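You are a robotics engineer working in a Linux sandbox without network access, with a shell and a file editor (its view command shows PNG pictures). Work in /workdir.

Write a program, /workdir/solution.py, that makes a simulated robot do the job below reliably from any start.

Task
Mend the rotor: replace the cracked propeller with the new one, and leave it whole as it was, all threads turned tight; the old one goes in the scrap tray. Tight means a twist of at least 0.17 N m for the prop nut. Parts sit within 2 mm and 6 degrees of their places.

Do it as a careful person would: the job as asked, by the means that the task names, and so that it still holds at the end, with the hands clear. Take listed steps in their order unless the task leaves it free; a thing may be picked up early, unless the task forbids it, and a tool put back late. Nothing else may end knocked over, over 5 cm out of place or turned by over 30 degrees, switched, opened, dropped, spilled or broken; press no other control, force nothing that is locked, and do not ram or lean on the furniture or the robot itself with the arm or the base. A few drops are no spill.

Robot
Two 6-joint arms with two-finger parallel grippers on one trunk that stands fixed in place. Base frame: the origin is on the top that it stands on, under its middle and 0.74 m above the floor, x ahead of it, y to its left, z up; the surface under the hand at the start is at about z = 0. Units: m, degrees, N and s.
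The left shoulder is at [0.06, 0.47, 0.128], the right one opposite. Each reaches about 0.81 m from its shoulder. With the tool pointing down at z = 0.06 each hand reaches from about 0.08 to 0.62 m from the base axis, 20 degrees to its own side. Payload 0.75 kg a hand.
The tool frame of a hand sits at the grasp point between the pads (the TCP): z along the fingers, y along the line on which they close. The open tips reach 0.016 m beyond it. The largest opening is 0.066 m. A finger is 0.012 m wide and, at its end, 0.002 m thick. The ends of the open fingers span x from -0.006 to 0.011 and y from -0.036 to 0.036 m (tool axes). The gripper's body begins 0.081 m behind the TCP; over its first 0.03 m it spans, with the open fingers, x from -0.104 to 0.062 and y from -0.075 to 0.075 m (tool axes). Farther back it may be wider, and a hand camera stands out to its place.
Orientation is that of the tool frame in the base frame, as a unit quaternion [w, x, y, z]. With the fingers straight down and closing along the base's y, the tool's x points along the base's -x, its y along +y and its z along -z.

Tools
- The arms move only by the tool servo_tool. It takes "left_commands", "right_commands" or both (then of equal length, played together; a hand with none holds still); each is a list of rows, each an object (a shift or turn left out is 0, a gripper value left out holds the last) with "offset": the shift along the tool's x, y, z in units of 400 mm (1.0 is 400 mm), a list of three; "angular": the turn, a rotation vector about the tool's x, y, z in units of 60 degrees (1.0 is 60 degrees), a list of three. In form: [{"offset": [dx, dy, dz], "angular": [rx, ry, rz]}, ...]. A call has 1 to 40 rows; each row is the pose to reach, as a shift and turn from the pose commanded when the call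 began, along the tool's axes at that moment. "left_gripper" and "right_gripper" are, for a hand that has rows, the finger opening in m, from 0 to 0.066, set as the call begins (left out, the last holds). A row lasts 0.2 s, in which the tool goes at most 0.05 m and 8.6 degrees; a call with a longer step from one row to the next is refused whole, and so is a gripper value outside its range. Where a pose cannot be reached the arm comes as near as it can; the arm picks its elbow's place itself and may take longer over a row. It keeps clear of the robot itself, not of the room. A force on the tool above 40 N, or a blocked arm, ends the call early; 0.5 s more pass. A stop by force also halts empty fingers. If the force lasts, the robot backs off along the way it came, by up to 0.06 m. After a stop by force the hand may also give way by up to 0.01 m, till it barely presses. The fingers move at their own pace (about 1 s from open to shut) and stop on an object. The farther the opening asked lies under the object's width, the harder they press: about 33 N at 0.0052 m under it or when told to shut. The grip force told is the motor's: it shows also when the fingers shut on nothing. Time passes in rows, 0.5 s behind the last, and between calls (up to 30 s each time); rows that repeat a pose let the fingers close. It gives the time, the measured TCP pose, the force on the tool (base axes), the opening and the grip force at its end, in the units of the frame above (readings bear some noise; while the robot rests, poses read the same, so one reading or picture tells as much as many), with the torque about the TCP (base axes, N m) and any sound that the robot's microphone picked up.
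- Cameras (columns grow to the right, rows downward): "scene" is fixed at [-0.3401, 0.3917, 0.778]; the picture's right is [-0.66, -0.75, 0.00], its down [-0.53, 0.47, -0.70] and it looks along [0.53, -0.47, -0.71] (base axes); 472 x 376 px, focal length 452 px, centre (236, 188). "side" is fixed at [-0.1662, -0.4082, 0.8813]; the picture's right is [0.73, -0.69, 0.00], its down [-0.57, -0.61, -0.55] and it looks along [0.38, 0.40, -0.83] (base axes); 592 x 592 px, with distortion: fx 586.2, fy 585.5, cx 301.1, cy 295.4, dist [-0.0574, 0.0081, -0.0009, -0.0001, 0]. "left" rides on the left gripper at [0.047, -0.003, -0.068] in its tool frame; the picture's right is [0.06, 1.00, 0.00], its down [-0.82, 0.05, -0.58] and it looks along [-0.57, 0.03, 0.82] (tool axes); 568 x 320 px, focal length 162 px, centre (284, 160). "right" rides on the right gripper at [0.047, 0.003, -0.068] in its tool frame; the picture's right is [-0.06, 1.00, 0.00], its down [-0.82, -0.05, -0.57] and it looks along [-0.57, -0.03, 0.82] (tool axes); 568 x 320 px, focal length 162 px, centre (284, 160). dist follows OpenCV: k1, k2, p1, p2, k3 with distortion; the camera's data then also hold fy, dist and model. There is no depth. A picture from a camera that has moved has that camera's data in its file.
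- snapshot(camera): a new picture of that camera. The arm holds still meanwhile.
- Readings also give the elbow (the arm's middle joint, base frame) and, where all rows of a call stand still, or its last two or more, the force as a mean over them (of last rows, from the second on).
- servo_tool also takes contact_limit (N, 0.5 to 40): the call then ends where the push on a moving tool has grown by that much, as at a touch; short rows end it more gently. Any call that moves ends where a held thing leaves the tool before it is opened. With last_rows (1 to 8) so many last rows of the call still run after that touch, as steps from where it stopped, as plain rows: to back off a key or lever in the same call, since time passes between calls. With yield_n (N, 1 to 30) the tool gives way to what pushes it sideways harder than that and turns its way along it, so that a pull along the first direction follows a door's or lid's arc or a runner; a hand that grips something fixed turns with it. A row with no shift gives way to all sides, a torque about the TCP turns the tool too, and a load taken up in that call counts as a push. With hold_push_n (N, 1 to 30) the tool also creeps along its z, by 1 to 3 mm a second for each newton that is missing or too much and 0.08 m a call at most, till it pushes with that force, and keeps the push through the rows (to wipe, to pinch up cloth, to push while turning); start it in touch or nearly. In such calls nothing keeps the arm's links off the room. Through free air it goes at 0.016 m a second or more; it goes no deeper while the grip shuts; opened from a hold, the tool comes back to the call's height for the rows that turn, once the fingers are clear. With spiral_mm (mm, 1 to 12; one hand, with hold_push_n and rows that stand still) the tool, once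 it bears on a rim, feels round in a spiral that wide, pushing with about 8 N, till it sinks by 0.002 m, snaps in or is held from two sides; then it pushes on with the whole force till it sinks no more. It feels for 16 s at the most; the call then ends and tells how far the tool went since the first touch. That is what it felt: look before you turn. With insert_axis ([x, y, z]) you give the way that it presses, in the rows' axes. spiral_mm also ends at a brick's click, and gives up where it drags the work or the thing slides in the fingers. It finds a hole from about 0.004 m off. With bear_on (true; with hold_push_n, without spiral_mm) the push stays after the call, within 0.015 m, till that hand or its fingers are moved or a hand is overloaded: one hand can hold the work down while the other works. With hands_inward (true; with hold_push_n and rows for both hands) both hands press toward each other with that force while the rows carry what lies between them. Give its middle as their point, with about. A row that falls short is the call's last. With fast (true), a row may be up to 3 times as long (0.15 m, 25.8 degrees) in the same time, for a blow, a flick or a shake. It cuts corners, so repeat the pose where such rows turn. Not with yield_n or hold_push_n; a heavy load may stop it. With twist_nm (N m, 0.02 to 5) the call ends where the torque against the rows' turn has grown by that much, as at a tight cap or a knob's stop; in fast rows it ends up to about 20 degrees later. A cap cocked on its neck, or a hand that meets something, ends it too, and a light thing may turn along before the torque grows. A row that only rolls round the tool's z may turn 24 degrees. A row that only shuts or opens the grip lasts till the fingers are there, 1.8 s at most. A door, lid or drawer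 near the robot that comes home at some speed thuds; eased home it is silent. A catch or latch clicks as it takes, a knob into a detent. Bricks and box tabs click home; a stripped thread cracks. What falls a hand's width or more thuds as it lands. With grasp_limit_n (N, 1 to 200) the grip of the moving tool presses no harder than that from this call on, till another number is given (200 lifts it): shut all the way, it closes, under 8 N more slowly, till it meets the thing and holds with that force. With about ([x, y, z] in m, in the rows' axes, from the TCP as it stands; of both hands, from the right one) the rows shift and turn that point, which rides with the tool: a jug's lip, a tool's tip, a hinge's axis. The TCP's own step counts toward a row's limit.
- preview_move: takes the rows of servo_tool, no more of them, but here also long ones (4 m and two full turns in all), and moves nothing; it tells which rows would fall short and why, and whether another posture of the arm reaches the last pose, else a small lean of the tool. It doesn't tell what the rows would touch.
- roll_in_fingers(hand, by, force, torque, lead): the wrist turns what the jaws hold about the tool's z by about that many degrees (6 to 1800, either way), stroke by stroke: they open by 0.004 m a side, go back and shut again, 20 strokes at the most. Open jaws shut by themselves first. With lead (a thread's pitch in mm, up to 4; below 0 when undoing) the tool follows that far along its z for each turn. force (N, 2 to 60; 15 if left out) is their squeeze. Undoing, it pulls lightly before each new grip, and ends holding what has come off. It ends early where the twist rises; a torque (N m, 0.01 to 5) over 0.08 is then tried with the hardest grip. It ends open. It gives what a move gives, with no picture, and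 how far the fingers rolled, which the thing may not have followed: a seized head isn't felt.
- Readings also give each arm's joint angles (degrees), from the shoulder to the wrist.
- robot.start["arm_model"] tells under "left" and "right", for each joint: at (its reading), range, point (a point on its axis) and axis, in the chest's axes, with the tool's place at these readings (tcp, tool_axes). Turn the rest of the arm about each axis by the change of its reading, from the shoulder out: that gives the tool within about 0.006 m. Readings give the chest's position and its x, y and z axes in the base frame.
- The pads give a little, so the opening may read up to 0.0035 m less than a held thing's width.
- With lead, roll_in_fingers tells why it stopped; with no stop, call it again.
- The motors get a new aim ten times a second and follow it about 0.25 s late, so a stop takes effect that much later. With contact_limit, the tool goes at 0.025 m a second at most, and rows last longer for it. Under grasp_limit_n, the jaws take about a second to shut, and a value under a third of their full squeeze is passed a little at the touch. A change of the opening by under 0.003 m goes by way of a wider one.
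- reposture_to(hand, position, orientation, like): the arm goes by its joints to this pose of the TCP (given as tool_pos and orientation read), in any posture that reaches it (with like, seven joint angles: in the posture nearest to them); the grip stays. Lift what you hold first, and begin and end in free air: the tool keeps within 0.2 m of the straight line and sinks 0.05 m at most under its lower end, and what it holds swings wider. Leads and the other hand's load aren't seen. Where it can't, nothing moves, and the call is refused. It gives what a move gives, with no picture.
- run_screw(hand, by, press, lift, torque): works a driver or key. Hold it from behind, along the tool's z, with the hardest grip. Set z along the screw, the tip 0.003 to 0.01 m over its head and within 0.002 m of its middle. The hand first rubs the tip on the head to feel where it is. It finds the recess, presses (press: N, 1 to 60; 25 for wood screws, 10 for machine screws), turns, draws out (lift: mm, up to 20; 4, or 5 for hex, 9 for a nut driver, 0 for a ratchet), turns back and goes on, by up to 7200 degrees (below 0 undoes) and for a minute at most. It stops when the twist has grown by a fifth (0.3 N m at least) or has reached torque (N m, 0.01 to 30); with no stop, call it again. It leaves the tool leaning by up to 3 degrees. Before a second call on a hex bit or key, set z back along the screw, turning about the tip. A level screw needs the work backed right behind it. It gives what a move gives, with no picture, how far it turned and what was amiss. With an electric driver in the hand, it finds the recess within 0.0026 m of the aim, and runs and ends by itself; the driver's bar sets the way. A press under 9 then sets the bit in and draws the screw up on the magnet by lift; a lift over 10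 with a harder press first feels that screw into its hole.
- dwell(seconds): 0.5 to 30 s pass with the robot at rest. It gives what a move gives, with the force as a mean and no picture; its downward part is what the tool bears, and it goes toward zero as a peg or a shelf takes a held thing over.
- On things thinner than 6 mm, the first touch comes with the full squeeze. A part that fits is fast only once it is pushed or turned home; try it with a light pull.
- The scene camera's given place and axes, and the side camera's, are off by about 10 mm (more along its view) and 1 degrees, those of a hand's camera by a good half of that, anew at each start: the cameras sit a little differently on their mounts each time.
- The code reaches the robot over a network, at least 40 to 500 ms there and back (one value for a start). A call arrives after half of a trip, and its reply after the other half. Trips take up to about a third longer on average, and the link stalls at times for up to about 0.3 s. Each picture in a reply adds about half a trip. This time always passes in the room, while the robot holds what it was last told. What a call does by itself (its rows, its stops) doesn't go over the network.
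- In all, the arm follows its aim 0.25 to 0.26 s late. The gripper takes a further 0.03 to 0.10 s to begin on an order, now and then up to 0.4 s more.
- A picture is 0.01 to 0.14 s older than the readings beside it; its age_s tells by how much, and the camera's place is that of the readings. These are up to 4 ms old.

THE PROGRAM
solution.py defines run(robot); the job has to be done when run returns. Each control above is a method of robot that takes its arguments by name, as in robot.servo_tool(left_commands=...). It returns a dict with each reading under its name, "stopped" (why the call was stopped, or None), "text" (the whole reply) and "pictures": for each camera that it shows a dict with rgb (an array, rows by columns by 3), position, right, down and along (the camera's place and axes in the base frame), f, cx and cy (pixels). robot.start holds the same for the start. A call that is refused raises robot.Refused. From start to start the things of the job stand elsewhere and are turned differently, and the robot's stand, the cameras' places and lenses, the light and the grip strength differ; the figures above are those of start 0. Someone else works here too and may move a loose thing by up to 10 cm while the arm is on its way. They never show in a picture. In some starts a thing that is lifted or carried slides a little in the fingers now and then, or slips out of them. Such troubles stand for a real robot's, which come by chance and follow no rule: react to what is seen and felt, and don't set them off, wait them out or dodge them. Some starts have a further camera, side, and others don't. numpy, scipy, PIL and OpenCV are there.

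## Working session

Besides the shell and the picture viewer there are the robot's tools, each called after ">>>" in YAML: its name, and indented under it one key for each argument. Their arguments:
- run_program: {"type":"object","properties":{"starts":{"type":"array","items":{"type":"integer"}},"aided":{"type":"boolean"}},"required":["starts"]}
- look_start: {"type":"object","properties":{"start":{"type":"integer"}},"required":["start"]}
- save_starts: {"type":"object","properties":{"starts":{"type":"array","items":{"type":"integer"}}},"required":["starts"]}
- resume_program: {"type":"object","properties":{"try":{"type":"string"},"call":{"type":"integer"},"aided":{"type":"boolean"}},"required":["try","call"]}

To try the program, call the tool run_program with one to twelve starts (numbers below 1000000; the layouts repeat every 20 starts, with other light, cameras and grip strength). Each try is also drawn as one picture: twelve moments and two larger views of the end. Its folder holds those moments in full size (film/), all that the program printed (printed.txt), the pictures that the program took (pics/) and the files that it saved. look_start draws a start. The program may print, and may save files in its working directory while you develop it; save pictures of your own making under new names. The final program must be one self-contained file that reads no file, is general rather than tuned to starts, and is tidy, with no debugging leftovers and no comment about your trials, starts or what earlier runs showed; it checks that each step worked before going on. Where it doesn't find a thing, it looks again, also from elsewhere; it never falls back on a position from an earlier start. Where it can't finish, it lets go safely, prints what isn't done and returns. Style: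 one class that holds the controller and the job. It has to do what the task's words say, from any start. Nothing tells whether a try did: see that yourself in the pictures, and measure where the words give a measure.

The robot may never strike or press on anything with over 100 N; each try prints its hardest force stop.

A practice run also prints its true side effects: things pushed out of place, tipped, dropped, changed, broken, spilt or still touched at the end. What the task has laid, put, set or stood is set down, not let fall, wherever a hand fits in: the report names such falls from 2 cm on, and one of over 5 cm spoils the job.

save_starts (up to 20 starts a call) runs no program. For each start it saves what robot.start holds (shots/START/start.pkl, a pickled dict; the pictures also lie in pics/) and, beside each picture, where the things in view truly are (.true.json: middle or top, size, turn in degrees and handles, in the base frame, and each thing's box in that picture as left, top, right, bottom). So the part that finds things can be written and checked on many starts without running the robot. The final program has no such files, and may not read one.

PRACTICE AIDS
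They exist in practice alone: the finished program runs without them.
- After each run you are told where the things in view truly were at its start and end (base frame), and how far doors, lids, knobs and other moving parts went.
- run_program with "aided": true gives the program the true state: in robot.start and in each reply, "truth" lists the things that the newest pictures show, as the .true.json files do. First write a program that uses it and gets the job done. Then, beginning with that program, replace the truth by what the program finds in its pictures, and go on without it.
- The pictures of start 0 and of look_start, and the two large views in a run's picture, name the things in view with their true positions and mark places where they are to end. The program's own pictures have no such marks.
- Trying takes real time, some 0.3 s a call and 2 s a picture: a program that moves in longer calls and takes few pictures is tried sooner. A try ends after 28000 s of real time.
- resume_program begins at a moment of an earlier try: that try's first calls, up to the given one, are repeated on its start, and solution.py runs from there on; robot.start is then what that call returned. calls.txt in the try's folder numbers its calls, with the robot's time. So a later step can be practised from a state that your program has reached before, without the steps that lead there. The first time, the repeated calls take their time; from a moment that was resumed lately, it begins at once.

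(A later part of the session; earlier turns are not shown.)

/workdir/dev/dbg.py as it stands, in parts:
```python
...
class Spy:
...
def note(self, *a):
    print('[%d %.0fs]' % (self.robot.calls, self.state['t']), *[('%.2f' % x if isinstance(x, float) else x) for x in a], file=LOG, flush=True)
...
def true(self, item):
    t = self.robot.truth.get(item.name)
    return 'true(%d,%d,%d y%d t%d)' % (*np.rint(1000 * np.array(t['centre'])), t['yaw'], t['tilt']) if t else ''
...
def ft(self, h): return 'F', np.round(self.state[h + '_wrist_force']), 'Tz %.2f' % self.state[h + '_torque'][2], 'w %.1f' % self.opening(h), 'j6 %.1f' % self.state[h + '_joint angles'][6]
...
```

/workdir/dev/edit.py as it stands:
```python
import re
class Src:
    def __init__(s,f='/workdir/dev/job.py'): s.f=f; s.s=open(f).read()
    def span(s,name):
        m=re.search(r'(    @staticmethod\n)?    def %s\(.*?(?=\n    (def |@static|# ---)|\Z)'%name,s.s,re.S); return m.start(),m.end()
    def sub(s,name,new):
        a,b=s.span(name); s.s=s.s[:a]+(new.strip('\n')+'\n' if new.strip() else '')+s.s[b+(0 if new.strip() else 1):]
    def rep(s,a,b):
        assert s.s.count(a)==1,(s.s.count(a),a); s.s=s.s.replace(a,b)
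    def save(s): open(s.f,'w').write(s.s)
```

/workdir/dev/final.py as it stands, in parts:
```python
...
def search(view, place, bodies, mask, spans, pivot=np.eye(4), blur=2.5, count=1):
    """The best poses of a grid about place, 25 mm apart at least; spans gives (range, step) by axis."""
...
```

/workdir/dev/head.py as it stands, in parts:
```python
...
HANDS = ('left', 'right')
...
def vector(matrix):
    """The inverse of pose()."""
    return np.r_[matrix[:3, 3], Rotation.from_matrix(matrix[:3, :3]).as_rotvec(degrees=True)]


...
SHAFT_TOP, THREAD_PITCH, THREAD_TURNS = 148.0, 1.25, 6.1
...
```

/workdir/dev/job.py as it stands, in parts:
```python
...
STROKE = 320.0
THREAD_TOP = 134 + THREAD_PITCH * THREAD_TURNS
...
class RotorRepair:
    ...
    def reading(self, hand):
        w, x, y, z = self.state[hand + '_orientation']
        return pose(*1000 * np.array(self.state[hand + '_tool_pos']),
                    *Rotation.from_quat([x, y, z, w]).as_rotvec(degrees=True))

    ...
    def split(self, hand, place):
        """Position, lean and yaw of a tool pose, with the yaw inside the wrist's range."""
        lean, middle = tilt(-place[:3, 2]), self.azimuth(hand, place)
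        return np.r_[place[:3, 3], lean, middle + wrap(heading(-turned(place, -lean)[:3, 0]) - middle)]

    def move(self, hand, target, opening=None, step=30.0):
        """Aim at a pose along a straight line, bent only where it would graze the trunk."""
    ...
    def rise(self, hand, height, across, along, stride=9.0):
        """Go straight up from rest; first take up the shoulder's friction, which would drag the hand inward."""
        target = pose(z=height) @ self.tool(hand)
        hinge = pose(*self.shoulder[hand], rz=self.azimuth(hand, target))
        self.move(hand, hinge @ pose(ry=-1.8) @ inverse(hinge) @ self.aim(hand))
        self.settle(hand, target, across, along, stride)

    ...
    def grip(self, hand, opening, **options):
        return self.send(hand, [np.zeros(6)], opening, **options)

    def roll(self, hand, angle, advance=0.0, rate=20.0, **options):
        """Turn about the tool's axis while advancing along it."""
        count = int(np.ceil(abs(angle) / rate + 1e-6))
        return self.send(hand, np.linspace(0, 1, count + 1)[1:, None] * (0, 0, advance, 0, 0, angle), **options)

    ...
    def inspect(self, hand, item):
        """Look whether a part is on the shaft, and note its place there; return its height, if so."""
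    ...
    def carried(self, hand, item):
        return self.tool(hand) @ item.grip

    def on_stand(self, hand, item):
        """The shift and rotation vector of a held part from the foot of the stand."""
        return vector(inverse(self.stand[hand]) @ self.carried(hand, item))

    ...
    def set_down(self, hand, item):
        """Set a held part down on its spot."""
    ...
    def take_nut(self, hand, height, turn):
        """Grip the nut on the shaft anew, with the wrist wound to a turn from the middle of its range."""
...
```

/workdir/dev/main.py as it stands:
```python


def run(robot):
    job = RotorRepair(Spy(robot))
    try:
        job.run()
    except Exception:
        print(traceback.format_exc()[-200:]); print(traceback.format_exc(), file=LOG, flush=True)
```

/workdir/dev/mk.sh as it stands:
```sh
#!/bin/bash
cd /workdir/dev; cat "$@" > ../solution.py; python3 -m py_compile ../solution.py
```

```bash
cd /workdir; for d in runs/028_start*; do echo $d; grep "INJECT\|MISHAP\|GAVE\|passed its" $d/log.txt | sed 's/has slipped out of the fingers \[[^]]*\]/slip/; s/INJECT //; s/MISHAP the//' | cut -c1-120 | paste -sd' ' | sed 's/\[[0-9]* [0-9]*s\]//g; s/  */ /g' | cut -c1-1100; done
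```

```text
runs/028_start501
 lift prop nut [ -0.11 0.57 152.08] prop nut slip true(250,10,151 y-57 t0) lift prop washer [ 0.15 0.07 148.61] prop washer slip true(250,10,130 y-89 t0) lift cracked propeller [ -0.85 0.14 120.41] cracked propeller slip true(250,10,119 y-90 t0) pick new propeller [ 221.39 -303.28 36.09] new propeller slip true(197,-317,7 y-61 t0) pick prop washer [133.42 5.8 27.15] prop washer slip true(130,3,5 y-109 t0) pick prop nut [365.98 80.82 22.17] prop nut slip true(363,99,10 y-6 t0)
runs/028_start502
 lift prop nut [ 0.7 -0.32 149.56] prop nut slip true(300,-40,151 y-61 t0) prop nut slip true(300,-40,151 y-125 t0) lift prop washer [ 2.08 0.32 149.28] prop washer slip true(300,-40,130 y-91 t0) lift cracked propeller [ -0.09 0.42 125.95] cracked propeller slip true(300,-40,119 y-90 t0) pick new propeller [ 117.57 -262.55 23.05] new propeller slip true(119,-268,7 y59 t3) pick prop washer [177.41 -30.53 31.03] prop washer slip true(181,-35,5 y-58 t0) pick prop nut [179.39 26.87 30.23] prop nut slip true(195,26,15 y42 t64) prop nut has moved [195.9 33.9 28. 178.09 -24.08 0.41] true(204,28,15 y101 t90) prop nut has moved [191.8 38.2 15.5 178.01 -23.52 0.61] true(204,28,15 y101 t90) prop nut has moved [190.4 38.6 15.5 178.1 -23.9 0.49] true(204,28,15 y101 t90) prop nut has moved [189.6 39.3 17.2 178.4 -23.76 0.57] true(204,28,15 y101 t90) GAVE UP Traceback (most recent call last):
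runs/028_start503
 lift prop nut [ 0.06 -1.2 168.09] prop nut slip true(200,10,151 y-57 t0) [108] TEXT stopped in row 8 (left hand): the force on the tool passed its limit at 43 N (the readings are from after prop nut slip true(200,10,151 y-60 t0) [124] TEXT stopped in row 7 (left hand): the force on the tool passed its limit at 40 N (the readings are from after prop nut slip true(200,10,151 y-107 t0) lift prop washer [ 0.36 0.86 136.8 ] prop washer slip true(200,10,130 y-90 t0) lift cracked propeller [ 0.22 0.52 128.8 ] cracked propeller slip true(200,10,119 y-88 t0) pick new propeller [ 227.62 -354.44 33.73] new propeller slip true(244,-365,10 y64 t12) new propeller has moved [ 254.2 -365.5 57.1 91.15 -147.09 -17.33] true(318,-397,7 y65 t0) pick prop washer [318.52 72.87 30.15] prop washer slip true(321,68,5 y-26 t0) pick prop nut [322.11 128.13 31.87] prop nut slip true(316,118,10 y31 t0)
runs/028_start504
 lift prop nut [ -0.94 0.15 158.43] prop nut slip true(300,60,151 y-56 t0) prop nut slip true(300,60,151 y-124 t0) lift prop washer [ 0.2 0.45 141. ] prop washer slip true(300,60,130 y-90 t0) lift cracked propeller [ -0.6 0.63 129.39] cracked propeller slip true(300,60,119 y-90 t0) pick new propeller [ 252.27 -273.1 27.15] new propeller slip true(255,-277,12 y-137 t5) pick prop washer [178.39 55.36 29.95] prop washer slip true(168,52,5 y-123 t0) pick prop nut [177.77 -2.51 23.78] prop nut slip true(175,-14,10 y15 t0)
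runs/028_start507
 lift prop nut [ 0.61 -0.55 155.59] prop nut slip true(200,-40,151 y-64 t0) lift prop washer [ -0.07 0.5 150. ] prop washer slip true(200,-40,130 y-91 t0) lift cracked propeller [ -0.57 0.87 134.11] cracked propeller slip true(200,-40,119 y-90 t0) pick new propeller [ 162.85 -250.07 33.84] new propeller slip true(160,-249,13 y-62 t0) pick prop washer [323.39 23.44 21.46] prop washer slip true(323,25,5 y-14 t0) pick prop nut [319.99 72.22 31.4 ] prop nut slip true(319,76,10 y97 t0)
runs/028_start516
 lift prop nut [ 0.14 0.47 152.28] prop nut slip true(150,10,151 y-60 t0) prop nut slip true(150,10,151 y-138 t0) lift prop washer [ -0.47 0.31 136.48] prop washer slip true(150,10,130 y-90 t0) lift cracked propeller [ -0.72 0. 130.6 ] cracked propeller slip true(150,10,119 y-90 t0) pick new propeller [ 237.31 -193.41 31.98] new propeller slip true(241,-204,10 y108 t13) pick prop washer [269.23 81.2 26.38] prop washer slip true(268,81,5 y-97 t0) pick prop nut [302.77 13.82 27.47] prop nut slip true(309,19,10 y-27 t0)
runs/028_start517
 lift prop nut [ 0.16 0.08 151.46] prop nut slip true(100,-90,151 y-50 t0) prop nut slip true(100,-90,151 y-128 t0) lift prop washer [ 0.35 -1.04 141.95] prop washer slip true(100,-90,130 y-88 t0) lift cracked propeller [ -0.38 -0.56 132.82] cracked propeller slip true(100,-90,119 y-91 t0) pick new propeller [ 243.85 -262.07 29.68] new propeller slip true(250,-264,10 y67 t12) pick prop washer [ -21.75 -146.84 25.11] prop washer slip true(-18,-152,5 y-82 t0) pick prop nut [ 218.84 -152.78 27.64] prop nut slip true(225,-144,15 y-19 t70) prop nut has moved [ 230. -129.3 84.5 -23.89 -178. 0.63] true(226,-139,15 y-14 t90) prop nut has moved [ 242.6 -141.9 16.2 88.84 -155.97 0.36] true(227,-139,14 y-20 t90) prop nut has moved [ 229.2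 -134.6 84.7 -23.38 -178.18 0.07] true(227,-139,14 y-20 t90) prop nut has moved [ 240.5 -139.8 25.2 89.16 -155.73 -0.04] true(227,-139,14 y-20 t90) GAVE UP Traceback (most recent call last):
runs/028_start518
 lift prop nut [ -0. 0.24 150.96] prop nut slip true(150,10,151 y-71 t0) prop nut slip true(150,10,151 y-137 t0) lift prop washer [ -0.34 0.64 143.47] prop washer slip true(150,10,130 y-94 t0) lift cracked propeller [ -0.72 0.42 119.27] cracked propeller slip true(150,10,119 y-90 t0) pick new propeller [ 138.3 -206.98 26.94] new propeller slip true(141,-213,13 y26 t0) pick prop washer [267.68 79.97 21.24] prop washer slip true(268,81,5 y-107 t0) pick prop nut [301.48 9.16 26.41] prop nut slip true(302,10,10 y-40 t0)
```

```bash
cd /workdir; grep -A26 "INJECT lift prop nut" runs/028_start503/log.txt | cut -c1-200; echo; grep -B4 -A14 "INJECT lift prop nut" runs/028_start504/log.txt | cut -c1-200
```

```text
[90 143s] INJECT lift prop nut [  0.06  -1.2  168.09]
[91 144s] MISHAP the prop nut has slipped out of the fingers [ 197.9    13.8   189.7   122.07 -131.66    1.4 ] true(200,10,151 y-57 t0)
[91 144s] ===== remove_nut prop nut
[94 146s]   settle left 1.6/-19.9/0.1 0.9/-6.2/0.6
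[98 153s] stand left v014 [197.63  14.2  140.54  -0.1   -0.13  -3.25] 0.80 [0.   0.29 0.   0.   0.53 0.76 0.99 0.   0.   0.91 0.   1.   0.   0.96]
[98 153s] inspect prop nut v014 [  0.11   0.13 140.66   0.07  -0.05  -0.22] 0.92 [0.92] true(200,10,151 y-57 t0)
[100 154s] stand left v015 [197.37  14.39 140.5    0.08   0.06  -3.24] 0.76 [0.09 0.22 0.   0.   0.   0.   0.58 0.78 0.99 0.   0.   0.94 0.   1.   0.   0.99]
[100 154s] inspect prop nut v015 [  0.15   0.1  140.34   0.03  -0.08   0.18] 0.94 [0.94] true(200,10,151 y-57 t0)
[106 161s]   settle left 1.0/17.3/0.6 0.3/7.6/0.2 1.2/4.7/0.5 0.9/2.6/0.3 0.7/-1.7/0.2
[107 162s]   seized prop nut [ 0.39  0.17  2.67 -0.44  0.02 -0.08] F [-2.  5. -0.] Tz -0.06 w 27.4 j6 -162.1
   [108] TEXT stopped in row 8 (left hand): the force on the tool passed its limit at 43 N (the readings are from after the stop); the commanded pose is now the measured one
[108 164s] MISHAP the prop nut has slipped out of the fingers [ 207.3    30.8   159.6  -157.28  -82.63   -2.81] true(200,10,151 y-60 t0)
[108 164s] ===== remove_nut prop nut
[112 168s]   settle left 0.6/-28.9/0.7 0.9/-18.8/0.2 1.1/-2.9/0.4
[115 171s] stand left v016 [197.84  14.19 140.92  -0.13  -0.26  -3.15] 0.80 [0.   0.23 0.   0.   0.6  0.76 0.99 0.   0.   0.95 0.   1.   0.   0.95]
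[115 171s] inspect prop nut v016 [  0.1    0.07 140.51   0.04  -0.08  -0.28] 0.89 [0.89] true(200,10,151 y-63 t0)
[117 172s] stand left v017 [197.76  14.16 140.66  -0.     0.    -3.12] 0.77 [0.06 0.27 0.   0.   0.   0.   0.6  0.8  0.99 0.   0.   0.95 0.   1.   0.   0.98]
[117 172s] inspect prop nut v017 [  0.18   0.05 140.35  -0.02  -0.11  -0.29] 0.93 [0.93] true(200,10,151 y-63 t0)
[122 178s]   settle left 2.2/17.3/0.8 1.6/9.1/0.4 1.1/3.5/0.5 0.5/1.1/0.5
[123 179s]   seized prop nut [ 0.34  0.33  4.   -0.18 -0.02 -0.46] F [-2.  5. -0.] Tz 0.05 w 27.2 j6 -162.4
   [124] TEXT stopped in row 7 (left hand): the force on the tool passed its limit at 40 N (the readings are from after the stop); the commanded pose is now the measured one
[124 181s] MISHAP the prop nut has slipped out of the fingers [ 215.3    28.1   160.9  -164.    -70.59   -4.25] true(200,10,151 y-107 t0)
[124 181s] ===== remove_nut prop nut
[128 185s]   settle left 1.1/-27.3/0.4 2.3/-18.5/0.5 1.4/-4.3/0.4
[131 188s] stand left v018 [197.63  13.58 141.12  -0.06   0.12  -3.29] 0.80 [0.   0.28 0.   0.   0.47 0.73 0.99 0.   0.   0.93 0.   1.   0.   0.97]
[131 188s] inspect prop nut v018 [  0.17   0.03 140.39  -0.01  -0.13   0.01] 0.92 [0.92] true(200,10,151 y-89 t0)
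[133 189s] stand left v019 [197.42  13.69 140.84   0.07   0.06  -3.26] 0.77 [0.09 0.28 0.   0.   0.   0.   0.55 0.79 0.99 0.   0.   0.93 0.   0.97 0.   0.98]

[71 123s]   settle left 0.8/2.0/0.6
[72 124s]   seized prop nut [-0.87 -0.2   6.67 -0.26 -0.    0.15] F [-2.  3.  0.] Tz 0.02 w 27.7 j6 -160.5
[73 128s]   turned [ -0.42  -0.47 141.83  -0.07  -0.28   9.18] F [-0. -0. -0.] Tz 0.01 w 27.7 j6 158.6 true(300,60,152 y-54 t0)
[76 130s]   settle left 0.2/-13.3/0.8 1.6/-8.0/0.6 1.0/-0.6/0.3
[76 130s] INJECT lift prop nut [ -0.94   0.15 158.43]
[77 131s] MISHAP the prop nut has slipped out of the fingers [ 297.7    61.    182.    137.17 -116.01    1.47] true(300,60,151 y-56 t0)
[77 131s] ===== remove_nut prop nut
[80 134s]   settle left 1.4/-18.8/0.2 0.2/-5.0/0.8
[84 140s] stand left v014 [298.47  60.35 139.95   0.03  -0.02   0.05] 0.76 [0.   0.31 0.   0.   0.6  0.44 1.   0.   0.   0.88 0.   1.   0.   0.99]
[84 140s] inspect prop nut v014 [  0.23   0.09 140.69   0.    -0.12  -0.34] 0.91 [0.91] true(300,60,151 y-56 t0)
[86 141s] stand left v015 [298.83  60.14 139.97   0.11  -0.06   0.1 ] 0.73 [0.1  0.28 0.   0.   0.   0.   0.51 0.44 0.99 0.   0.   0.92 0.   1.   0.   0.98]
[86 141s] inspect prop nut v015 [  0.14   0.1  140.47   0.04  -0.06  -0.52] 0.88 [0.88] true(300,60,151 y-56 t0)
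[92 148s]   settle left 0.7/17.0/0.5 0.8/5.1/0.4 0.4/3.6/0.3 1.6/2.5/0.4 0.8/0.5/0.4
[93 149s]   seized prop nut [ 0.62 -0.56  3.86 -0.19 -0.36 -0.07] F [ 4. -5.  8.] Tz -0.02 w 27.2 j6 -160.7
   [94] TEXT stopped in row 8 (left hand): the held thing left the tool; the commanded pose is now the measured one
[94 152s] MISHAP the prop nut has slipped out of the fingers [ 316.5    76.9   160.5  -139.11 -113.46   -3.85] true(300,60,151 y-124 t0)
[94 152s] ===== remove_nut prop nut
[98 155s]   settle left 1.0/-29.4/0.3 1.3/-18.8/0.2 0.9/-3.2/0.2
[101 158s] stand left v016 [298.41  60.19 139.9   -0.01   0.16   0.08] 0.74 [0.   0.31 0.   0.   0.56 0.41 1.   0.   0.   0.78 0.   1.   0.   0.99]
```

```bash
cd /workdir; grep -E "^(7[6-9]|8[0-9]|9[0-6]) " runs/028_start504/text.txt | cut -c1-200; sed -n '86,95p' runs/028_start504/calls.txt | cut -c1-400
```

```text
76 servo_tool {} 130.4 [297.7  61.4 181.1] F [-0.  2. -5.] T [-0.19 -0.11  0.02] w 27.7 []
77 servo_tool {'left_gripper': 0.035} 131.4 [297.7  61.  182. ] F [-1. -0. -4.] T [ 0.   -0.05 -0.01] w 34.9 []
78 servo_tool {'left_gripper': 0.045} 132.4 [297.8  60.9 182.5] F [ 2. -3. -2.] T [ 0.12  0.05 -0.01] w 44.8 []
79 servo_tool {} 133.1 [297.4  62.2 193.7] F [-1.  1. -4.] T [-0.15 -0.02  0.  ] w 44.8 []
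80 servo_tool {} 133.9 [297.7  61.1 207.5] F [-2.  2. -6.] T [-0.26 -0.04 -0.03] w 44.8 []
81 servo_tool {'left_gripper': 0.066} 138.5 [298.2  60.7 213.6] F [-2.  3. -1.] T [-0.02  0.04  0.01] w 65.9 []
82 servo_tool {'left_gripper': 0.066} 139.2 [298.1  60.8 213.2] F [-5.  8. -4.] T [-0.2  -0.06  0.  ] w 65.9 []
83 servo_tool {'left_gripper': 0.066} 140.2 [298.7  59.7 181.7] F [ 3. -3.  4.] T [0.16 0.14 0.03] w 65.9 []
84 snapshot {'camera': 'left'} None ['taken']
85 servo_tool {'left_gripper': 0.066} 141.3 [298.9  59.6 180.5] F [ 2. -5.  4.] T [ 0.21  0.14 -0.02] w 65.9 []
86 snapshot {'camera': 'left'} None ['taken']
87 servo_tool {'left_gripper': 0.044} 142.8 [298.6  59.6 180. ] F [ 3. -3.  4.] T [0.14 0.18 0.  ] w 43.9 []
88 servo_tool {} 145.0 [298.6  59.4 177.9] F [-0.  0. -0.] T [-0.1   0.    0.01] w 43.9 []
89 servo_tool {} 145.8 [298.   60.3 166. ] F [ 3. -6.  4.] T [0.18 0.13 0.03] w 43.9 []
90 servo_tool {} 146.6 [298.4  59.9 164.5] F [ 3. -5.  3.] T [0.15 0.16 0.01] w 43.9 []
91 servo_tool {} 147.4 [300.3  60.4 163.4] F [ 2. -3.  4.] T [0.17 0.16 0.01] w 43.9 []
92 servo_tool {} 148.2 [299.   59.3 161.4] F [ 3. -4.  4.] T [0.17 0.2  0.  ] w 43.9 []
93 servo_tool {'grasp_limit_n': 200, 'left_gripper': 0.0} 149.4 [299.4  59.5 160.3] F [ 4. -5.  8.] T [ 0.29  0.02 -0.02] w 27.2 []
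94 servo_tool {} 151.5 [316.5  76.9 160.5] F [ 0. -1. -0.] T [-0.19 -0.14 -0.02] w 0.0 ['stopped in row 8 (left hand): the held thing left the tool; the commanded pose is now the measured one']
95 servo_tool {'left_gripper': 0.045} 152.9 [316.3  77.3 160.5] F [ 1. -1.  1.] T [-0.14 -0.14 -0.01] w 45.3 []
96 servo_tool {} 153.7 [315.6  78.  161.1] F [ 2. -2. -3.] T [-0.12 -0.11  0.02] w 45.3 []
86 141.4 s snapshot
87 142.8 s servo_tool
88 145.0 s servo_tool
89 145.8 s servo_tool
90 146.6 s servo_tool
91 147.4 s servo_tool
92 148.2 s servo_tool
93 149.4 s servo_tool
94 151.5 s servo_tool
95 152.9 s servo_tool
```

```bash
cd /workdir; cat > dev/r1.py <<'E'


def run(robot):
    job = RotorRepair.__new__(RotorRepair); job.robot = Spy(robot); job.state = dict(robot.start); job.parts = []
    job.command = {h: job.reading(h) for h in HANDS}
    for k in range(16):
        job.roll('left', -20, -0.07)
        print(k, job.reading('left')[:3, 3], *job.ft('left'), np.array(job.state['left_torque']), np.array(job.state['left_joint angles']), job.state['stopped'])
E
dev/mk.sh head.py job.py dbg.py r1.py
```

```text
(no output)
```

>>> resume_program:
  try: "runs/028_start504"
  call: 93
  aided: true

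```text
start 504: the program ran to its end; ended at 166 s after 16 calls; force stops 1, the hardest at 51 N; side effects: none; picture: runs/029_start504/film.png
truly, at the start (base frame, m): new propeller middle [0.253, -0.274, 0.012], turned -136.0 degrees; prop washer middle [0.3, 0.06, 0.13], turned -90.0 degrees; prop nut middle [0.3, 0.06, 0.144], turned -90.0 degrees; cracked propeller middle [0.3, 0.06, 0.119], turned -90.0 degrees; scrap tray top [0.355, 0.31, 0.004], turned -90.0 degrees; peg board middle [0.311, -0.202, 0.008], turned -107.0 degrees; scrap tray middle [0.355, 0.31, 0.014], turned -90.0 degrees
truly, at the end (base frame, m): new propeller middle [0.253, -0.274, 0.012], turned -136.0 degrees; prop washer middle [0.3, 0.06, 0.13], turned -90.0 degrees; prop nut middle [0.288, 0.14, 0.015], turned 1.0 degrees; cracked propeller middle [0.3, 0.06, 0.119], turned -90.0 degrees; scrap tray top [0.355, 0.31, 0.004], turned -90.0 degrees; scrap tray middle [0.355, 0.31, 0.014], turned -90.0 degrees; peg board middle [0.311, -0.202, 0.008], turned -107.0 degrees; leaflet middle [0.661, 0.139, 0.133], turned -91.0 degrees
0 [301.7  59.2 160.2] F [ 3. -1. -0.] Tz -0.38 w 27.1 j6 -142.4 [ 0.06 -0.01 -0.38] [  59.2   23.6    0.    70.1    0.9   85.6 -142.4] None
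1 [303.4  59.9 160.1] F [ 5. -4. -0.] Tz -0.10 w 27.0 j6 -122.3 [-0.18 -0.07 -0.1 ] [  59.1   23.6    0.    70.1    0.5   85.6 -122.3] None
2 [306.6  62.6 160.2] F [7. 2. 3.] Tz -0.88 w 25.5 j6 -104.2 [-0.26  0.02 -0.88] [  58.7   23.6    0.    70.     0.3   85.8 -104.2] None
3 [309.2  68.5 160. ] F [ 6.  5. 11.] Tz -0.36 w 21.2 j6 -82.3 [ 0.01  0.14 -0.36] [ 58.2  23.5   0.   70.2  -0.1  86.7 -82.3] None
4 [307.6  73.5 160.2] F [-2. 21.  9.] Tz -0.38 w 16.4 j6 -62.4 [-0.19 -0.01 -0.38] [ 58.1  23.4   0.   70.4  -0.3  87.9 -62.4] None
5 [302.4  76.  160.5] F [-12.  30.   9.] Tz -0.38 w 16.4 j6 -42.6 [-0.12  0.05 -0.38] [ 58.5  23.3   0.   70.5  -0.1  89.1 -42.6] None
6 [296.6  75.6 161. ] F [-13.  27.  13.] Tz -0.32 w 16.5 j6 -22.0 [ 0.24  0.3  -0.32] [ 58.8  23.1   0.   70.7   0.5  89.6 -22. ] None
7 [292.5  75.3 161.7] F [-2.  5.  7.] Tz 0.00 w 14.3 j6 -8.0 [-0.21 -0.17  0.  ] [59.1 22.9  0.  70.9  1.  90.  -8. ] stopped in row 2 (left hand): the force on the tool passed its limit at 51 N (the readings are from after the stop); the commanded pose is now the measured one
8 [287.1  73.7 162. ] F [-4.  2.  2.] Tz -0.05 w 11.2 j6 11.3 [ 0.2   0.15 -0.05] [59.5 22.9  0.  70.9  1.5 90.3 11.3] None
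9 [282.9  69.9 162. ] F [-7. -1. -4.] Tz -0.19 w 10.8 j6 31.1 [ 0.13  0.13 -0.19] [60.  22.9  0.  70.9  2.1 89.9 31.1] None
10 [280.   68.3 162.3] F [ 1. -2.  0.] Tz -0.01 w 0.0 j6 49.4 [ 0.06  0.07 -0.01] [60.3 22.9  0.  70.9  2.3 90.  49.4] stopped in row 2 (left hand): the held thing left the tool; the commanded pose is now the measured one
11 [277.5  67.3 162.5] F [-2. -1.  2.] Tz -0.07 w 0.0 j6 68.5 [-0.07 -0.06 -0.07] [60.5 22.9  0.  70.9  2.7 90.1 68.5] None
12 [275.8  66.4 162.7] F [-3.  1.  2.] Tz -0.02 w 0.0 j6 88.4 [-0.05 -0.15 -0.02] [60.6 22.9  0.  70.8  2.9 90.1 88.4] None
13 [275.9  66.5 162.9] F [-4.  1.  2.] Tz -0.04 w 0.0 j6 108.5 [-0.07 -0.04 -0.04] [ 60.6  22.9   0.   70.8   2.9  90.1 108.5] None
14 [277.9  67.6 162.9] F [ 2. -3.  3.] Tz -0.03 w 0.0 j6 128.6 [ 0.21  0.09 -0.03] [ 60.5  22.9   0.   70.8   2.5  90.1 128.6] None
15 [278.4  67.5 162.8] F [-1.  1. -0.] Tz -0.01 w 0.0 j6 148.6 [-0.12  0.03 -0.01] [ 60.4  22.9   0.   70.8   2.5  90.  148.6] None
```

```bash
cd /workdir; cat > dev/r1.py <<'E'


def run(robot):
    job = RotorRepair(Spy(dict_robot(robot)))
    job.rise('left', 25, 3, 9, 7)
    print(job.reading('left')[:3, 3], *job.ft('left'), job.trace)
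def dict_robot(robot):
    RotorRepair.__init__ = init
    return robot
def init(job, robot):
    job.robot = robot; job.state = dict(robot.start); job.parts = []
    job.command = {h: job.reading(h) for h in HANDS}; job.level = {h: np.zeros(3) for h in HANDS}
    job.shoulder = {'left': np.array([80., 470, 195]), 'right': np.array([80., -470, 195])}
_R = RotorRepair
RotorRepair.__init__ = init
E
dev/mk.sh head.py job.py dbg.py r1.py; grep -A12 "MISHAP the prop nut" runs/028_start507/log.txt | head -14 | cut -c1-180
```

```text
[79 134s] MISHAP the prop nut has slipped out of the fingers [ 202.7   -43.    174.6   121.56 -132.67    1.37] true(200,-40,151 y-64 t0)
[79 134s] ===== remove_nut prop nut
[82 136s]   settle left 0.3/-15.1/0.8 3.2/7.7/1.4
[86 142s] stand left v014 [202.23 -43.27 139.05   0.    -0.08  -1.49] 0.73 [0.   0.32 0.   0.   0.36 0.55 0.97 0.   0.   0.9  0.   1.   0.   0.94]
[86 142s] inspect prop nut v014 [ -0.05   0.1  140.94   0.06  -0.01   0.  ] 0.88 [0.88] true(200,-40,151 y-64 t0)
[88 144s] stand left v015 [202.13 -43.56 138.97   0.17  -0.01  -1.46] 0.71 [0.05 0.29 0.   0.   0.   0.   0.44 0.64 0.97 0.   0.   0.89 0.   1.   0.   0.99]
[88 144s] inspect prop nut v015 [ -0.02   0.21 140.52   0.18  -0.08  -0.  ] 0.84 [0.84] true(200,-40,151 y-64 t0)
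[91 149s]   settle left 0.5/2.3/0.5 0.2/1.1/0.4
[92 150s]   seized prop nut [ 0.17  0.33  6.01  1.18  0.15 -0.43] F [-0. -0.  0.] Tz 0.02 w 27.2 j6 -159.7
[93 154s]   turned [ -0.38  -0.11 147.13  -0.16   0.68  -3.16] F [-0.  1. -2.] Tz -0.01 w 27.2 j6 160.2 true(200,-40,158 y-104 t1)
[95 156s]   settle left 0.4/-11.6/0.5 0.8/-5.8/0.2
[95 156s] lifted prop nut [ -0.05   0.29 160.24  -1.21   0.26  -2.97] F [ 2. -1. -5.] Tz 0.00 w 27.2 j6 160.2 true(200,-39,171 y-104 t1)
[95 156s]   approach prop nut 8 0.90 [319.47  79.28  20.97  -1.15   0.3    0.   -76.89]
--
```

>>> resume_program:
  try: "runs/028_start504"
  call: 93
  aided: true

```text
start 504: the program ran to its end; ended at 152 s after 4 calls; force stops 0; side effects: rotor nut is still touched; picture: runs/030_start504/film.png
truly, at the start (base frame, m): new propeller middle [0.253, -0.274, 0.012], turned -136.0 degrees; prop washer middle [0.3, 0.06, 0.13], turned -90.0 degrees; prop nut middle [0.3, 0.06, 0.144], turned -90.0 degrees; cracked propeller middle [0.3, 0.06, 0.119], turned -90.0 degrees; scrap tray top [0.355, 0.31, 0.004], turned -90.0 degrees; peg board middle [0.311, -0.202, 0.008], turned -107.0 degrees; scrap tray middle [0.355, 0.31, 0.014], turned -90.0 degrees
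truly, at the end (base frame, m): new propeller middle [0.253, -0.274, 0.012], turned -136.0 degrees; prop washer middle [0.3, 0.06, 0.13], turned -90.0 degrees; prop nut middle [0.3, 0.059, 0.173], turned -56.0 degrees; cracked propeller middle [0.3, 0.06, 0.119], turned -90.0 degrees; scrap tray top [0.355, 0.31, 0.004], turned -90.0 degrees; scrap tray middle [0.355, 0.31, 0.014], turned -90.0 degrees; peg board middle [0.311, -0.202, 0.008], turned -107.0 degrees; leaflet middle [0.661, 0.139, 0.133], turned -91.0 degrees
[299.6  59.  182.2] F [-2.  4. -4.] Tz -0.03 w 26.9 j6 -160.7 ['0.1/-24.9/0.4', '0.2/-19.1/0.3', '0.3/-11.8/0.1', '0.4/-3.0/0.2']
```

```bash
cd /workdir; python3 - <<'E'
import re,glob
for f in sorted(glob.glob('runs/02[347]_start*/log.txt')):
    t=open(f).read(); s=t[t.index('===== remove_nut'):t.index('===== remove_washer')]
    h=re.search(r'inspect prop nut v\d+ \[\s*\S+\s+\S+\s+(\S+)',s).group(1)
    T=re.findall(r'turned .*?Tz (\S+) .*?true\(\d+,-?\d+,(\d+) y(-?\d+)',s)
    print(f[5:17].replace('start',''),h,len(T),*['%s/%s/%s'%x for x in T[-3:]],end=' | ')
E
```

```text
023_200 133.08 8 -0.09/150/15 0.02/151/-25 -0.03/151/-64 | 023_201 133.3 8 -0.02/150/21 -0.02/152/-19 0.00/152/-59 | 023_202 133.24 8 -0.03/150/27 -0.04/151/-14 0.01/152/-54 | 023_203 133.27 8 0.00/150/21 -0.04/151/-18 -0.05/152/-58 | 023_204 133.75 8 0.00/150/28 0.01/151/-11 0.02/152/-50 | 023_205 133.29 8 -0.02/150/8 0.00/151/-32 0.05/152/-71 | 023_206 133.63 8 -0.01/150/15 0.03/152/-26 0.01/152/-66 | 023_207 133.2 8 -0.07/150/15 0.04/151/-24 -0.02/153/-64 | 023_208 133.08 8 -0.02/150/22 -0.03/152/-18 -0.01/153/-58 | 023_209 133.13 8 -0.04/150/15 0.01/151/-25 0.00/152/-64 | 023_210 132.97 8 -0.02/150/26 -0.01/152/-14 0.04/153/-53 | 023_211 133.43 8 -0.02/150/20 -0.01/151/-20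 0.01/151/-61 | 024_206 133.7 8 -0.04/150/18 -0.02/151/-22 -0.01/151/-63 | 024_208 132.79 8 -0.01/150/24 -0.01/152/-14 -0.03/152/-55 | 024_212 133.55 8 -0.07/150/26 -0.02/152/-14 -0.01/152/-53 | 024_213 133.49 8 -0.01/150/25 -0.03/151/-15 -0.04/152/-56 | 024_214 133.11 8 -0.03/150/22 -0.04/151/-18 -0.01/151/-59 | 024_215 133.46 8 -0.03/150/9 -0.02/151/-30 0.01/152/-70 | 024_216 133.01 8 -0.04/150/27 0.00/153/-14 0.04/153/-54 | 024_217 132.84 8 -0.08/150/24 -0.02/151/-16 -0.03/152/-56 | 024_218 133.06 8 -0.03/150/10 -0.04/151/-29 -0.02/152/-70 | 024_219 133.31 8 -0.02/150/24 0.02/151/-17 0.02/152/-57 | 027_402 133.9 7 -0.06/149/68 -0.03/150/27 0.03/152/-13 | 027_404 133.86 7 0.00/149/67 -0.01/150/26 -0.02/151/-14 | 027_405 133.3 8 -0.03/150/12 0.00/151/-27 -0.03/154/-68 | 027_406 133.81 8 -0.04/150/21 -0.05/152/-19 -0.03/152/-59 | 027_408 133.17 8 -0.04/150/23 0.00/151/-17 0.02/153/-58 | 027_412 133.16 8 -0.06/150/25 0.02/152/-14 -0.01/153/-53 | 027_413 133.4 8 -0.01/150/27 0.00/152/-12 -0.04/154/-51 | 027_415 132.91 8 -0.03/150/8 0.02/152/-31 -0.01/152/-73 | 027_416 133.29 8 -0.03/150/25 0.01/151/-16 -0.02/153/-56 | 027_417 133.2 8 -0.03/150/25 -0.03/151/-15 -0.02/152/-55 | 027_418 133.18 8 -0.03/150/8 0.01/152/-33 -0.01/151/-75 | 027_419 133.16 8 -0.08/151/27 0.01/151/-13 0.00/152/-54 | 
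```

```bash
cd /workdir/dev; python3 - <<'E'
from edit import Src
S=Src()
S.sub('remove_nut','''
    def remove_nut(self, hand, nut):
        """Unscrew the nut and set it down; one that only rests on the end of the thread is lifted without turning."""
        height = self.inspect(hand, nut) if nut.state == 'on' else None
        if height is None:
            return
        resting = height > THREAD_TOP - 2
        for _ in range(11):
            self.take_nut(hand, height, 0 if resting else -STROKE / 2)
            if not resting:
                self.roll(hand, -STROKE, -THREAD_PITCH * STROKE / 360)
                height += THREAD_PITCH * STROKE / 360
            self.note('  turned', self.on_stand(hand, nut), *self.ft(hand), self.true(nut))
            if resting or height > THREAD_TOP:
                aim = self.aim(hand)
                if self.lift_off(hand, nut):
                    self.set_down(hand, nut)
                    return
                self.move(hand, aim)
            resting = False
        raise RuntimeError('the prop nut does not come off')
''')
S.save()
E
cat > inject3.py <<'E'

import random
_seed = random.Random()
PLAN = ['liftnut', 'overnew', 'overwas', 'overnut', 'downcra', 'downwas']
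_rise, _lift_off, _bring, _press = RotorRepair.rise, RotorRepair.lift_off, RotorRepair.bring_over, RotorRepair.press
def tag(item): return item.name.split()[0 if item.bladed else 1][:3]
def lift_off(self, hand, item):
    if 'lift' + tag(item) in PLAN:
        PLAN.remove('lift' + tag(item))
        _rise(self, hand, _seed.uniform(10, 26), 3, 3, 7)
        self.note('INJECT lift', item.name, self.on_stand(hand, item)[:3])
        self.grip(hand, item.width + 3)
    return _lift_off(self, hand, item)
def bring_over(self, hand, item):
    _bring(self, hand, item)
    if 'over' + tag(item) in PLAN:
        PLAN.remove('over' + tag(item))
        self.note('INJECT over', item.name, self.on_stand(hand, item)[:3])
        self.grip(hand, item.width + 3)
def press(self, hand, force, seconds, *a, **k):
    held = [p for p in self.parts if p.state == 'held']
    if (force, seconds) == (3, 4) and held and 'down' + tag(held[0]) in PLAN:
        PLAN.remove('down' + tag(held[0]))
        self.note('INJECT down', held[0].name, vector(self.carried(hand, held[0]))[:3])
        self.grip(hand, held[0].width + 3)
    _press(self, hand, force, seconds, *a, **k)
RotorRepair.lift_off, RotorRepair.bring_over, RotorRepair.press = lift_off, bring_over, press
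E
./mk.sh head.py job.py dbg.py inject3.py main.py
```

```text
(no output)
```

>>> run_program:
  starts: [600,604,609,610,611,617]
  aided: true

```text
start 600: the program ran to its end; ended at 528 s after 423 calls; force stops 0; side effects: rotor washer on the floor; picture: runs/031_start600/film.png
truly, at the start (base frame, m): new propeller middle [0.142, -0.246, 0.007], turned -161.0 degrees; prop washer middle [0.2, 0.01, 0.13], turned -90.0 degrees; prop nut middle [0.2, 0.01, 0.144], turned -90.0 degrees; cracked propeller middle [0.2, 0.01, 0.119], turned -90.0 degrees; scrap tray top [0.255, 0.26, 0.004], turned -90.0 degrees; leaflet middle [0.494, -0.093, 0.133], turned -84.0 degrees; scrap tray middle [0.255, 0.26, 0.014], turned -90.0 degrees; peg board middle [0.23, -0.23, 0.008], turned -90.0 degrees
truly, at the end (base frame, m): new propeller middle [0.2, 0.01, 0.119], turned -90.0 degrees; prop nut middle [0.313, 0.134, 0.01], turned -63.0 degrees; cracked propeller middle [0.25, 0.261, 0.011], turned -7.0 degrees; scrap tray top [0.255, 0.26, 0.004], turned -90.0 degrees; scrap tray middle [0.255, 0.26, 0.014], turned -90.0 degrees; peg board middle [0.23, -0.23, 0.008], turned -90.0 degrees; leaflet middle [0.494, -0.093, 0.133], turned -84.0 degrees
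Stopped, as the fingers do not close on the prop washer. Not done: fit the prop washer; fit and tighten the prop nut.

start 604: the program ran to its end; ended at 616 s after 470 calls; force stops 0; side effects: none; picture: runs/031_start604/film.png
truly, at the start (base frame, m): new propeller middle [0.253, -0.274, 0.012], turned -136.0 degrees; prop washer middle [0.3, 0.06, 0.13], turned -90.0 degrees; prop nut middle [0.3, 0.06, 0.144], turned -90.0 degrees; cracked propeller middle [0.3, 0.06, 0.119], turned -90.0 degrees; scrap tray top [0.355, 0.31, 0.004], turned -90.0 degrees; scrap tray middle [0.355, 0.31, 0.014], turned -90.0 degrees; peg board middle [0.311, -0.202, 0.008], turned -107.0 degrees; leaflet middle [0.661, 0.139, 0.133], turned -91.0 degrees
truly, at the end (base frame, m): new propeller middle [0.3, 0.06, 0.119], turned -90.0 degrees; prop washer middle [0.3, 0.06, 0.13], turned -92.0 degrees; prop nut middle [0.3, 0.06, 0.144], turned -43.0 degrees; cracked propeller middle [0.356, 0.309, 0.011], turned 0.0 degrees; scrap tray top [0.355, 0.31, 0.004], turned -90.0 degrees; scrap tray middle [0.355, 0.31, 0.014], turned -90.0 degrees; peg board middle [0.314, -0.204, 0.008], turned -106.0 degrees

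start 609: the program ran to its end; ended at 745 s after 502 calls; force stops 0; side effects: none; picture: runs/031_start609/film.png
truly, at the start (base frame, m): new propeller middle [0.177, -0.235, 0.013], turned 177.0 degrees; prop washer middle [0.2, 0.01, 0.13], turned -90.0 degrees; prop nut middle [0.2, 0.01, 0.144], turned -90.0 degrees; cracked propeller middle [0.2, 0.01, 0.119], turned -90.0 degrees; scrap tray top [0.255, 0.26, 0.004], turned -90.0 degrees; leaflet middle [0.487, -0.137, 0.133], turned -89.0 degrees; peg board middle [0.154, -0.162, 0.008], turned -72.0 degrees; scrap tray middle [0.255, 0.26, 0.014], turned -90.0 degrees
truly, at the end (base frame, m): new propeller middle [0.2, 0.01, 0.119], turned -90.0 degrees; prop washer middle [0.2, 0.01, 0.13], turned 168.0 degrees; prop nut middle [0.2, 0.01, 0.144], turned -163.0 degrees; cracked propeller middle [0.255, 0.26, 0.011], turned -2.0 degrees; scrap tray top [0.255, 0.26, 0.004], turned -90.0 degrees; scrap tray middle [0.255, 0.26, 0.014], turned -90.0 degrees; peg board middle [0.155, -0.167, 0.008], turned -72.0 degrees; leaflet middle [0.487, -0.137, 0.133], turned -89.0 degrees

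start 610: the program ran to its end; ended at 705 s after 469 calls; force stops 0; side effects: none; picture: runs/031_start610/film.png
truly, at the start (base frame, m): new propeller middle [0.233, -0.239, 0.013], turned -176.0 degrees; prop washer middle [0.3, -0.04, 0.13], turned -90.0 degrees; prop nut middle [0.3, -0.04, 0.144], turned -90.0 degrees; cracked propeller middle [0.3, -0.04, 0.119], turned -90.0 degrees; scrap tray top [0.355, 0.21, 0.004], turned -90.0 degrees; peg board middle [0.279, -0.205, 0.008], turned -95.0 degrees; scrap tray middle [0.355, 0.21, 0.014], turned -90.0 degrees; leaflet middle [0.586, -0.113, 0.133], turned -79.0 degrees
truly, at the end (base frame, m): new propeller middle [0.3, -0.04, 0.119], turned -90.0 degrees; prop washer middle [0.3, -0.04, 0.13], turned -164.0 degrees; prop nut middle [0.3, -0.04, 0.144], turned 13.0 degrees; cracked propeller middle [0.357, 0.202, 0.011], turned 9.0 degrees; scrap tray top [0.355, 0.21, 0.004], turned -90.0 degrees; peg board middle [0.278, -0.199, 0.008], turned -96.0 degrees; scrap tray middle [0.355, 0.21, 0.014], turned -90.0 degrees

start 611: the program ran to its end; ended at 725 s after 486 calls; force stops 0; side effects: none; picture: runs/031_start611/film.png
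truly, at the start (base frame, m): new propeller middle [0.148, -0.304, 0.007], turned 148.0 degrees; prop washer middle [0.25, 0.01, 0.13], turned -90.0 degrees; prop nut middle [0.25, 0.01, 0.144], turned -90.0 degrees; cracked propeller middle [0.25, 0.01, 0.119], turned -90.0 degrees; scrap tray top [0.305, 0.26, 0.004], turned -90.0 degrees; peg board middle [0.28, -0.23, 0.008], turned -90.0 degrees; leaflet middle [0.514, -0.09, 0.133], turned -101.0 degrees; scrap tray middle [0.305, 0.26, 0.014], turned -90.0 degrees
truly, at the end (base frame, m): new propeller middle [0.25, 0.01, 0.119], turned -92.0 degrees; prop washer middle [0.25, 0.01, 0.13], turned -74.0 degrees; prop nut middle [0.25, 0.01, 0.144], turned -52.0 degrees; cracked propeller middle [0.305, 0.241, 0.011], turned 3.0 degrees; scrap tray top [0.305, 0.26, 0.004], turned -90.0 degrees; scrap tray middle [0.305, 0.26, 0.014], turned -90.0 degrees; peg board middle [0.28, -0.23, 0.008], turned -90.0 degrees

start 617: the program ran to its end; ended at 820 s after 518 calls; force stops 0; side effects: none; picture: runs/031_start617/film.png
truly, at the start (base frame, m): new propeller middle [0.243, -0.265, 0.011], turned 62.0 degrees; prop washer middle [0.1, -0.09, 0.13], turned -90.0 degrees; prop nut middle [0.1, -0.09, 0.144], turned -90.0 degrees; cracked propeller middle [0.1, -0.09, 0.119], turned -90.0 degrees; scrap tray top [0.155, 0.16, 0.004], turned -90.0 degrees; leaflet middle [0.451, -0.138, 0.133], turned -94.0 degrees; peg board middle [0.173, -0.322, 0.008], turned -103.0 degrees
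truly, at the end (base frame, m): new propeller middle [0.1, -0.09, 0.119], turned 90.0 degrees; prop washer middle [0.1, -0.09, 0.13], turned -53.0 degrees; prop nut middle [0.1, -0.09, 0.144], turned 48.0 degrees; cracked propeller middle [0.158, 0.16, 0.011], turned -1.0 degrees; scrap tray top [0.155, 0.16, 0.004], turned -90.0 degrees; peg board middle [0.173, -0.322, 0.008], turned -103.0 degrees; leaflet middle [0.451, -0.138, 0.133], turned -94.0 degrees; scrap tray middle [0.155, 0.16, 0.014], turned -90.0 degrees
```

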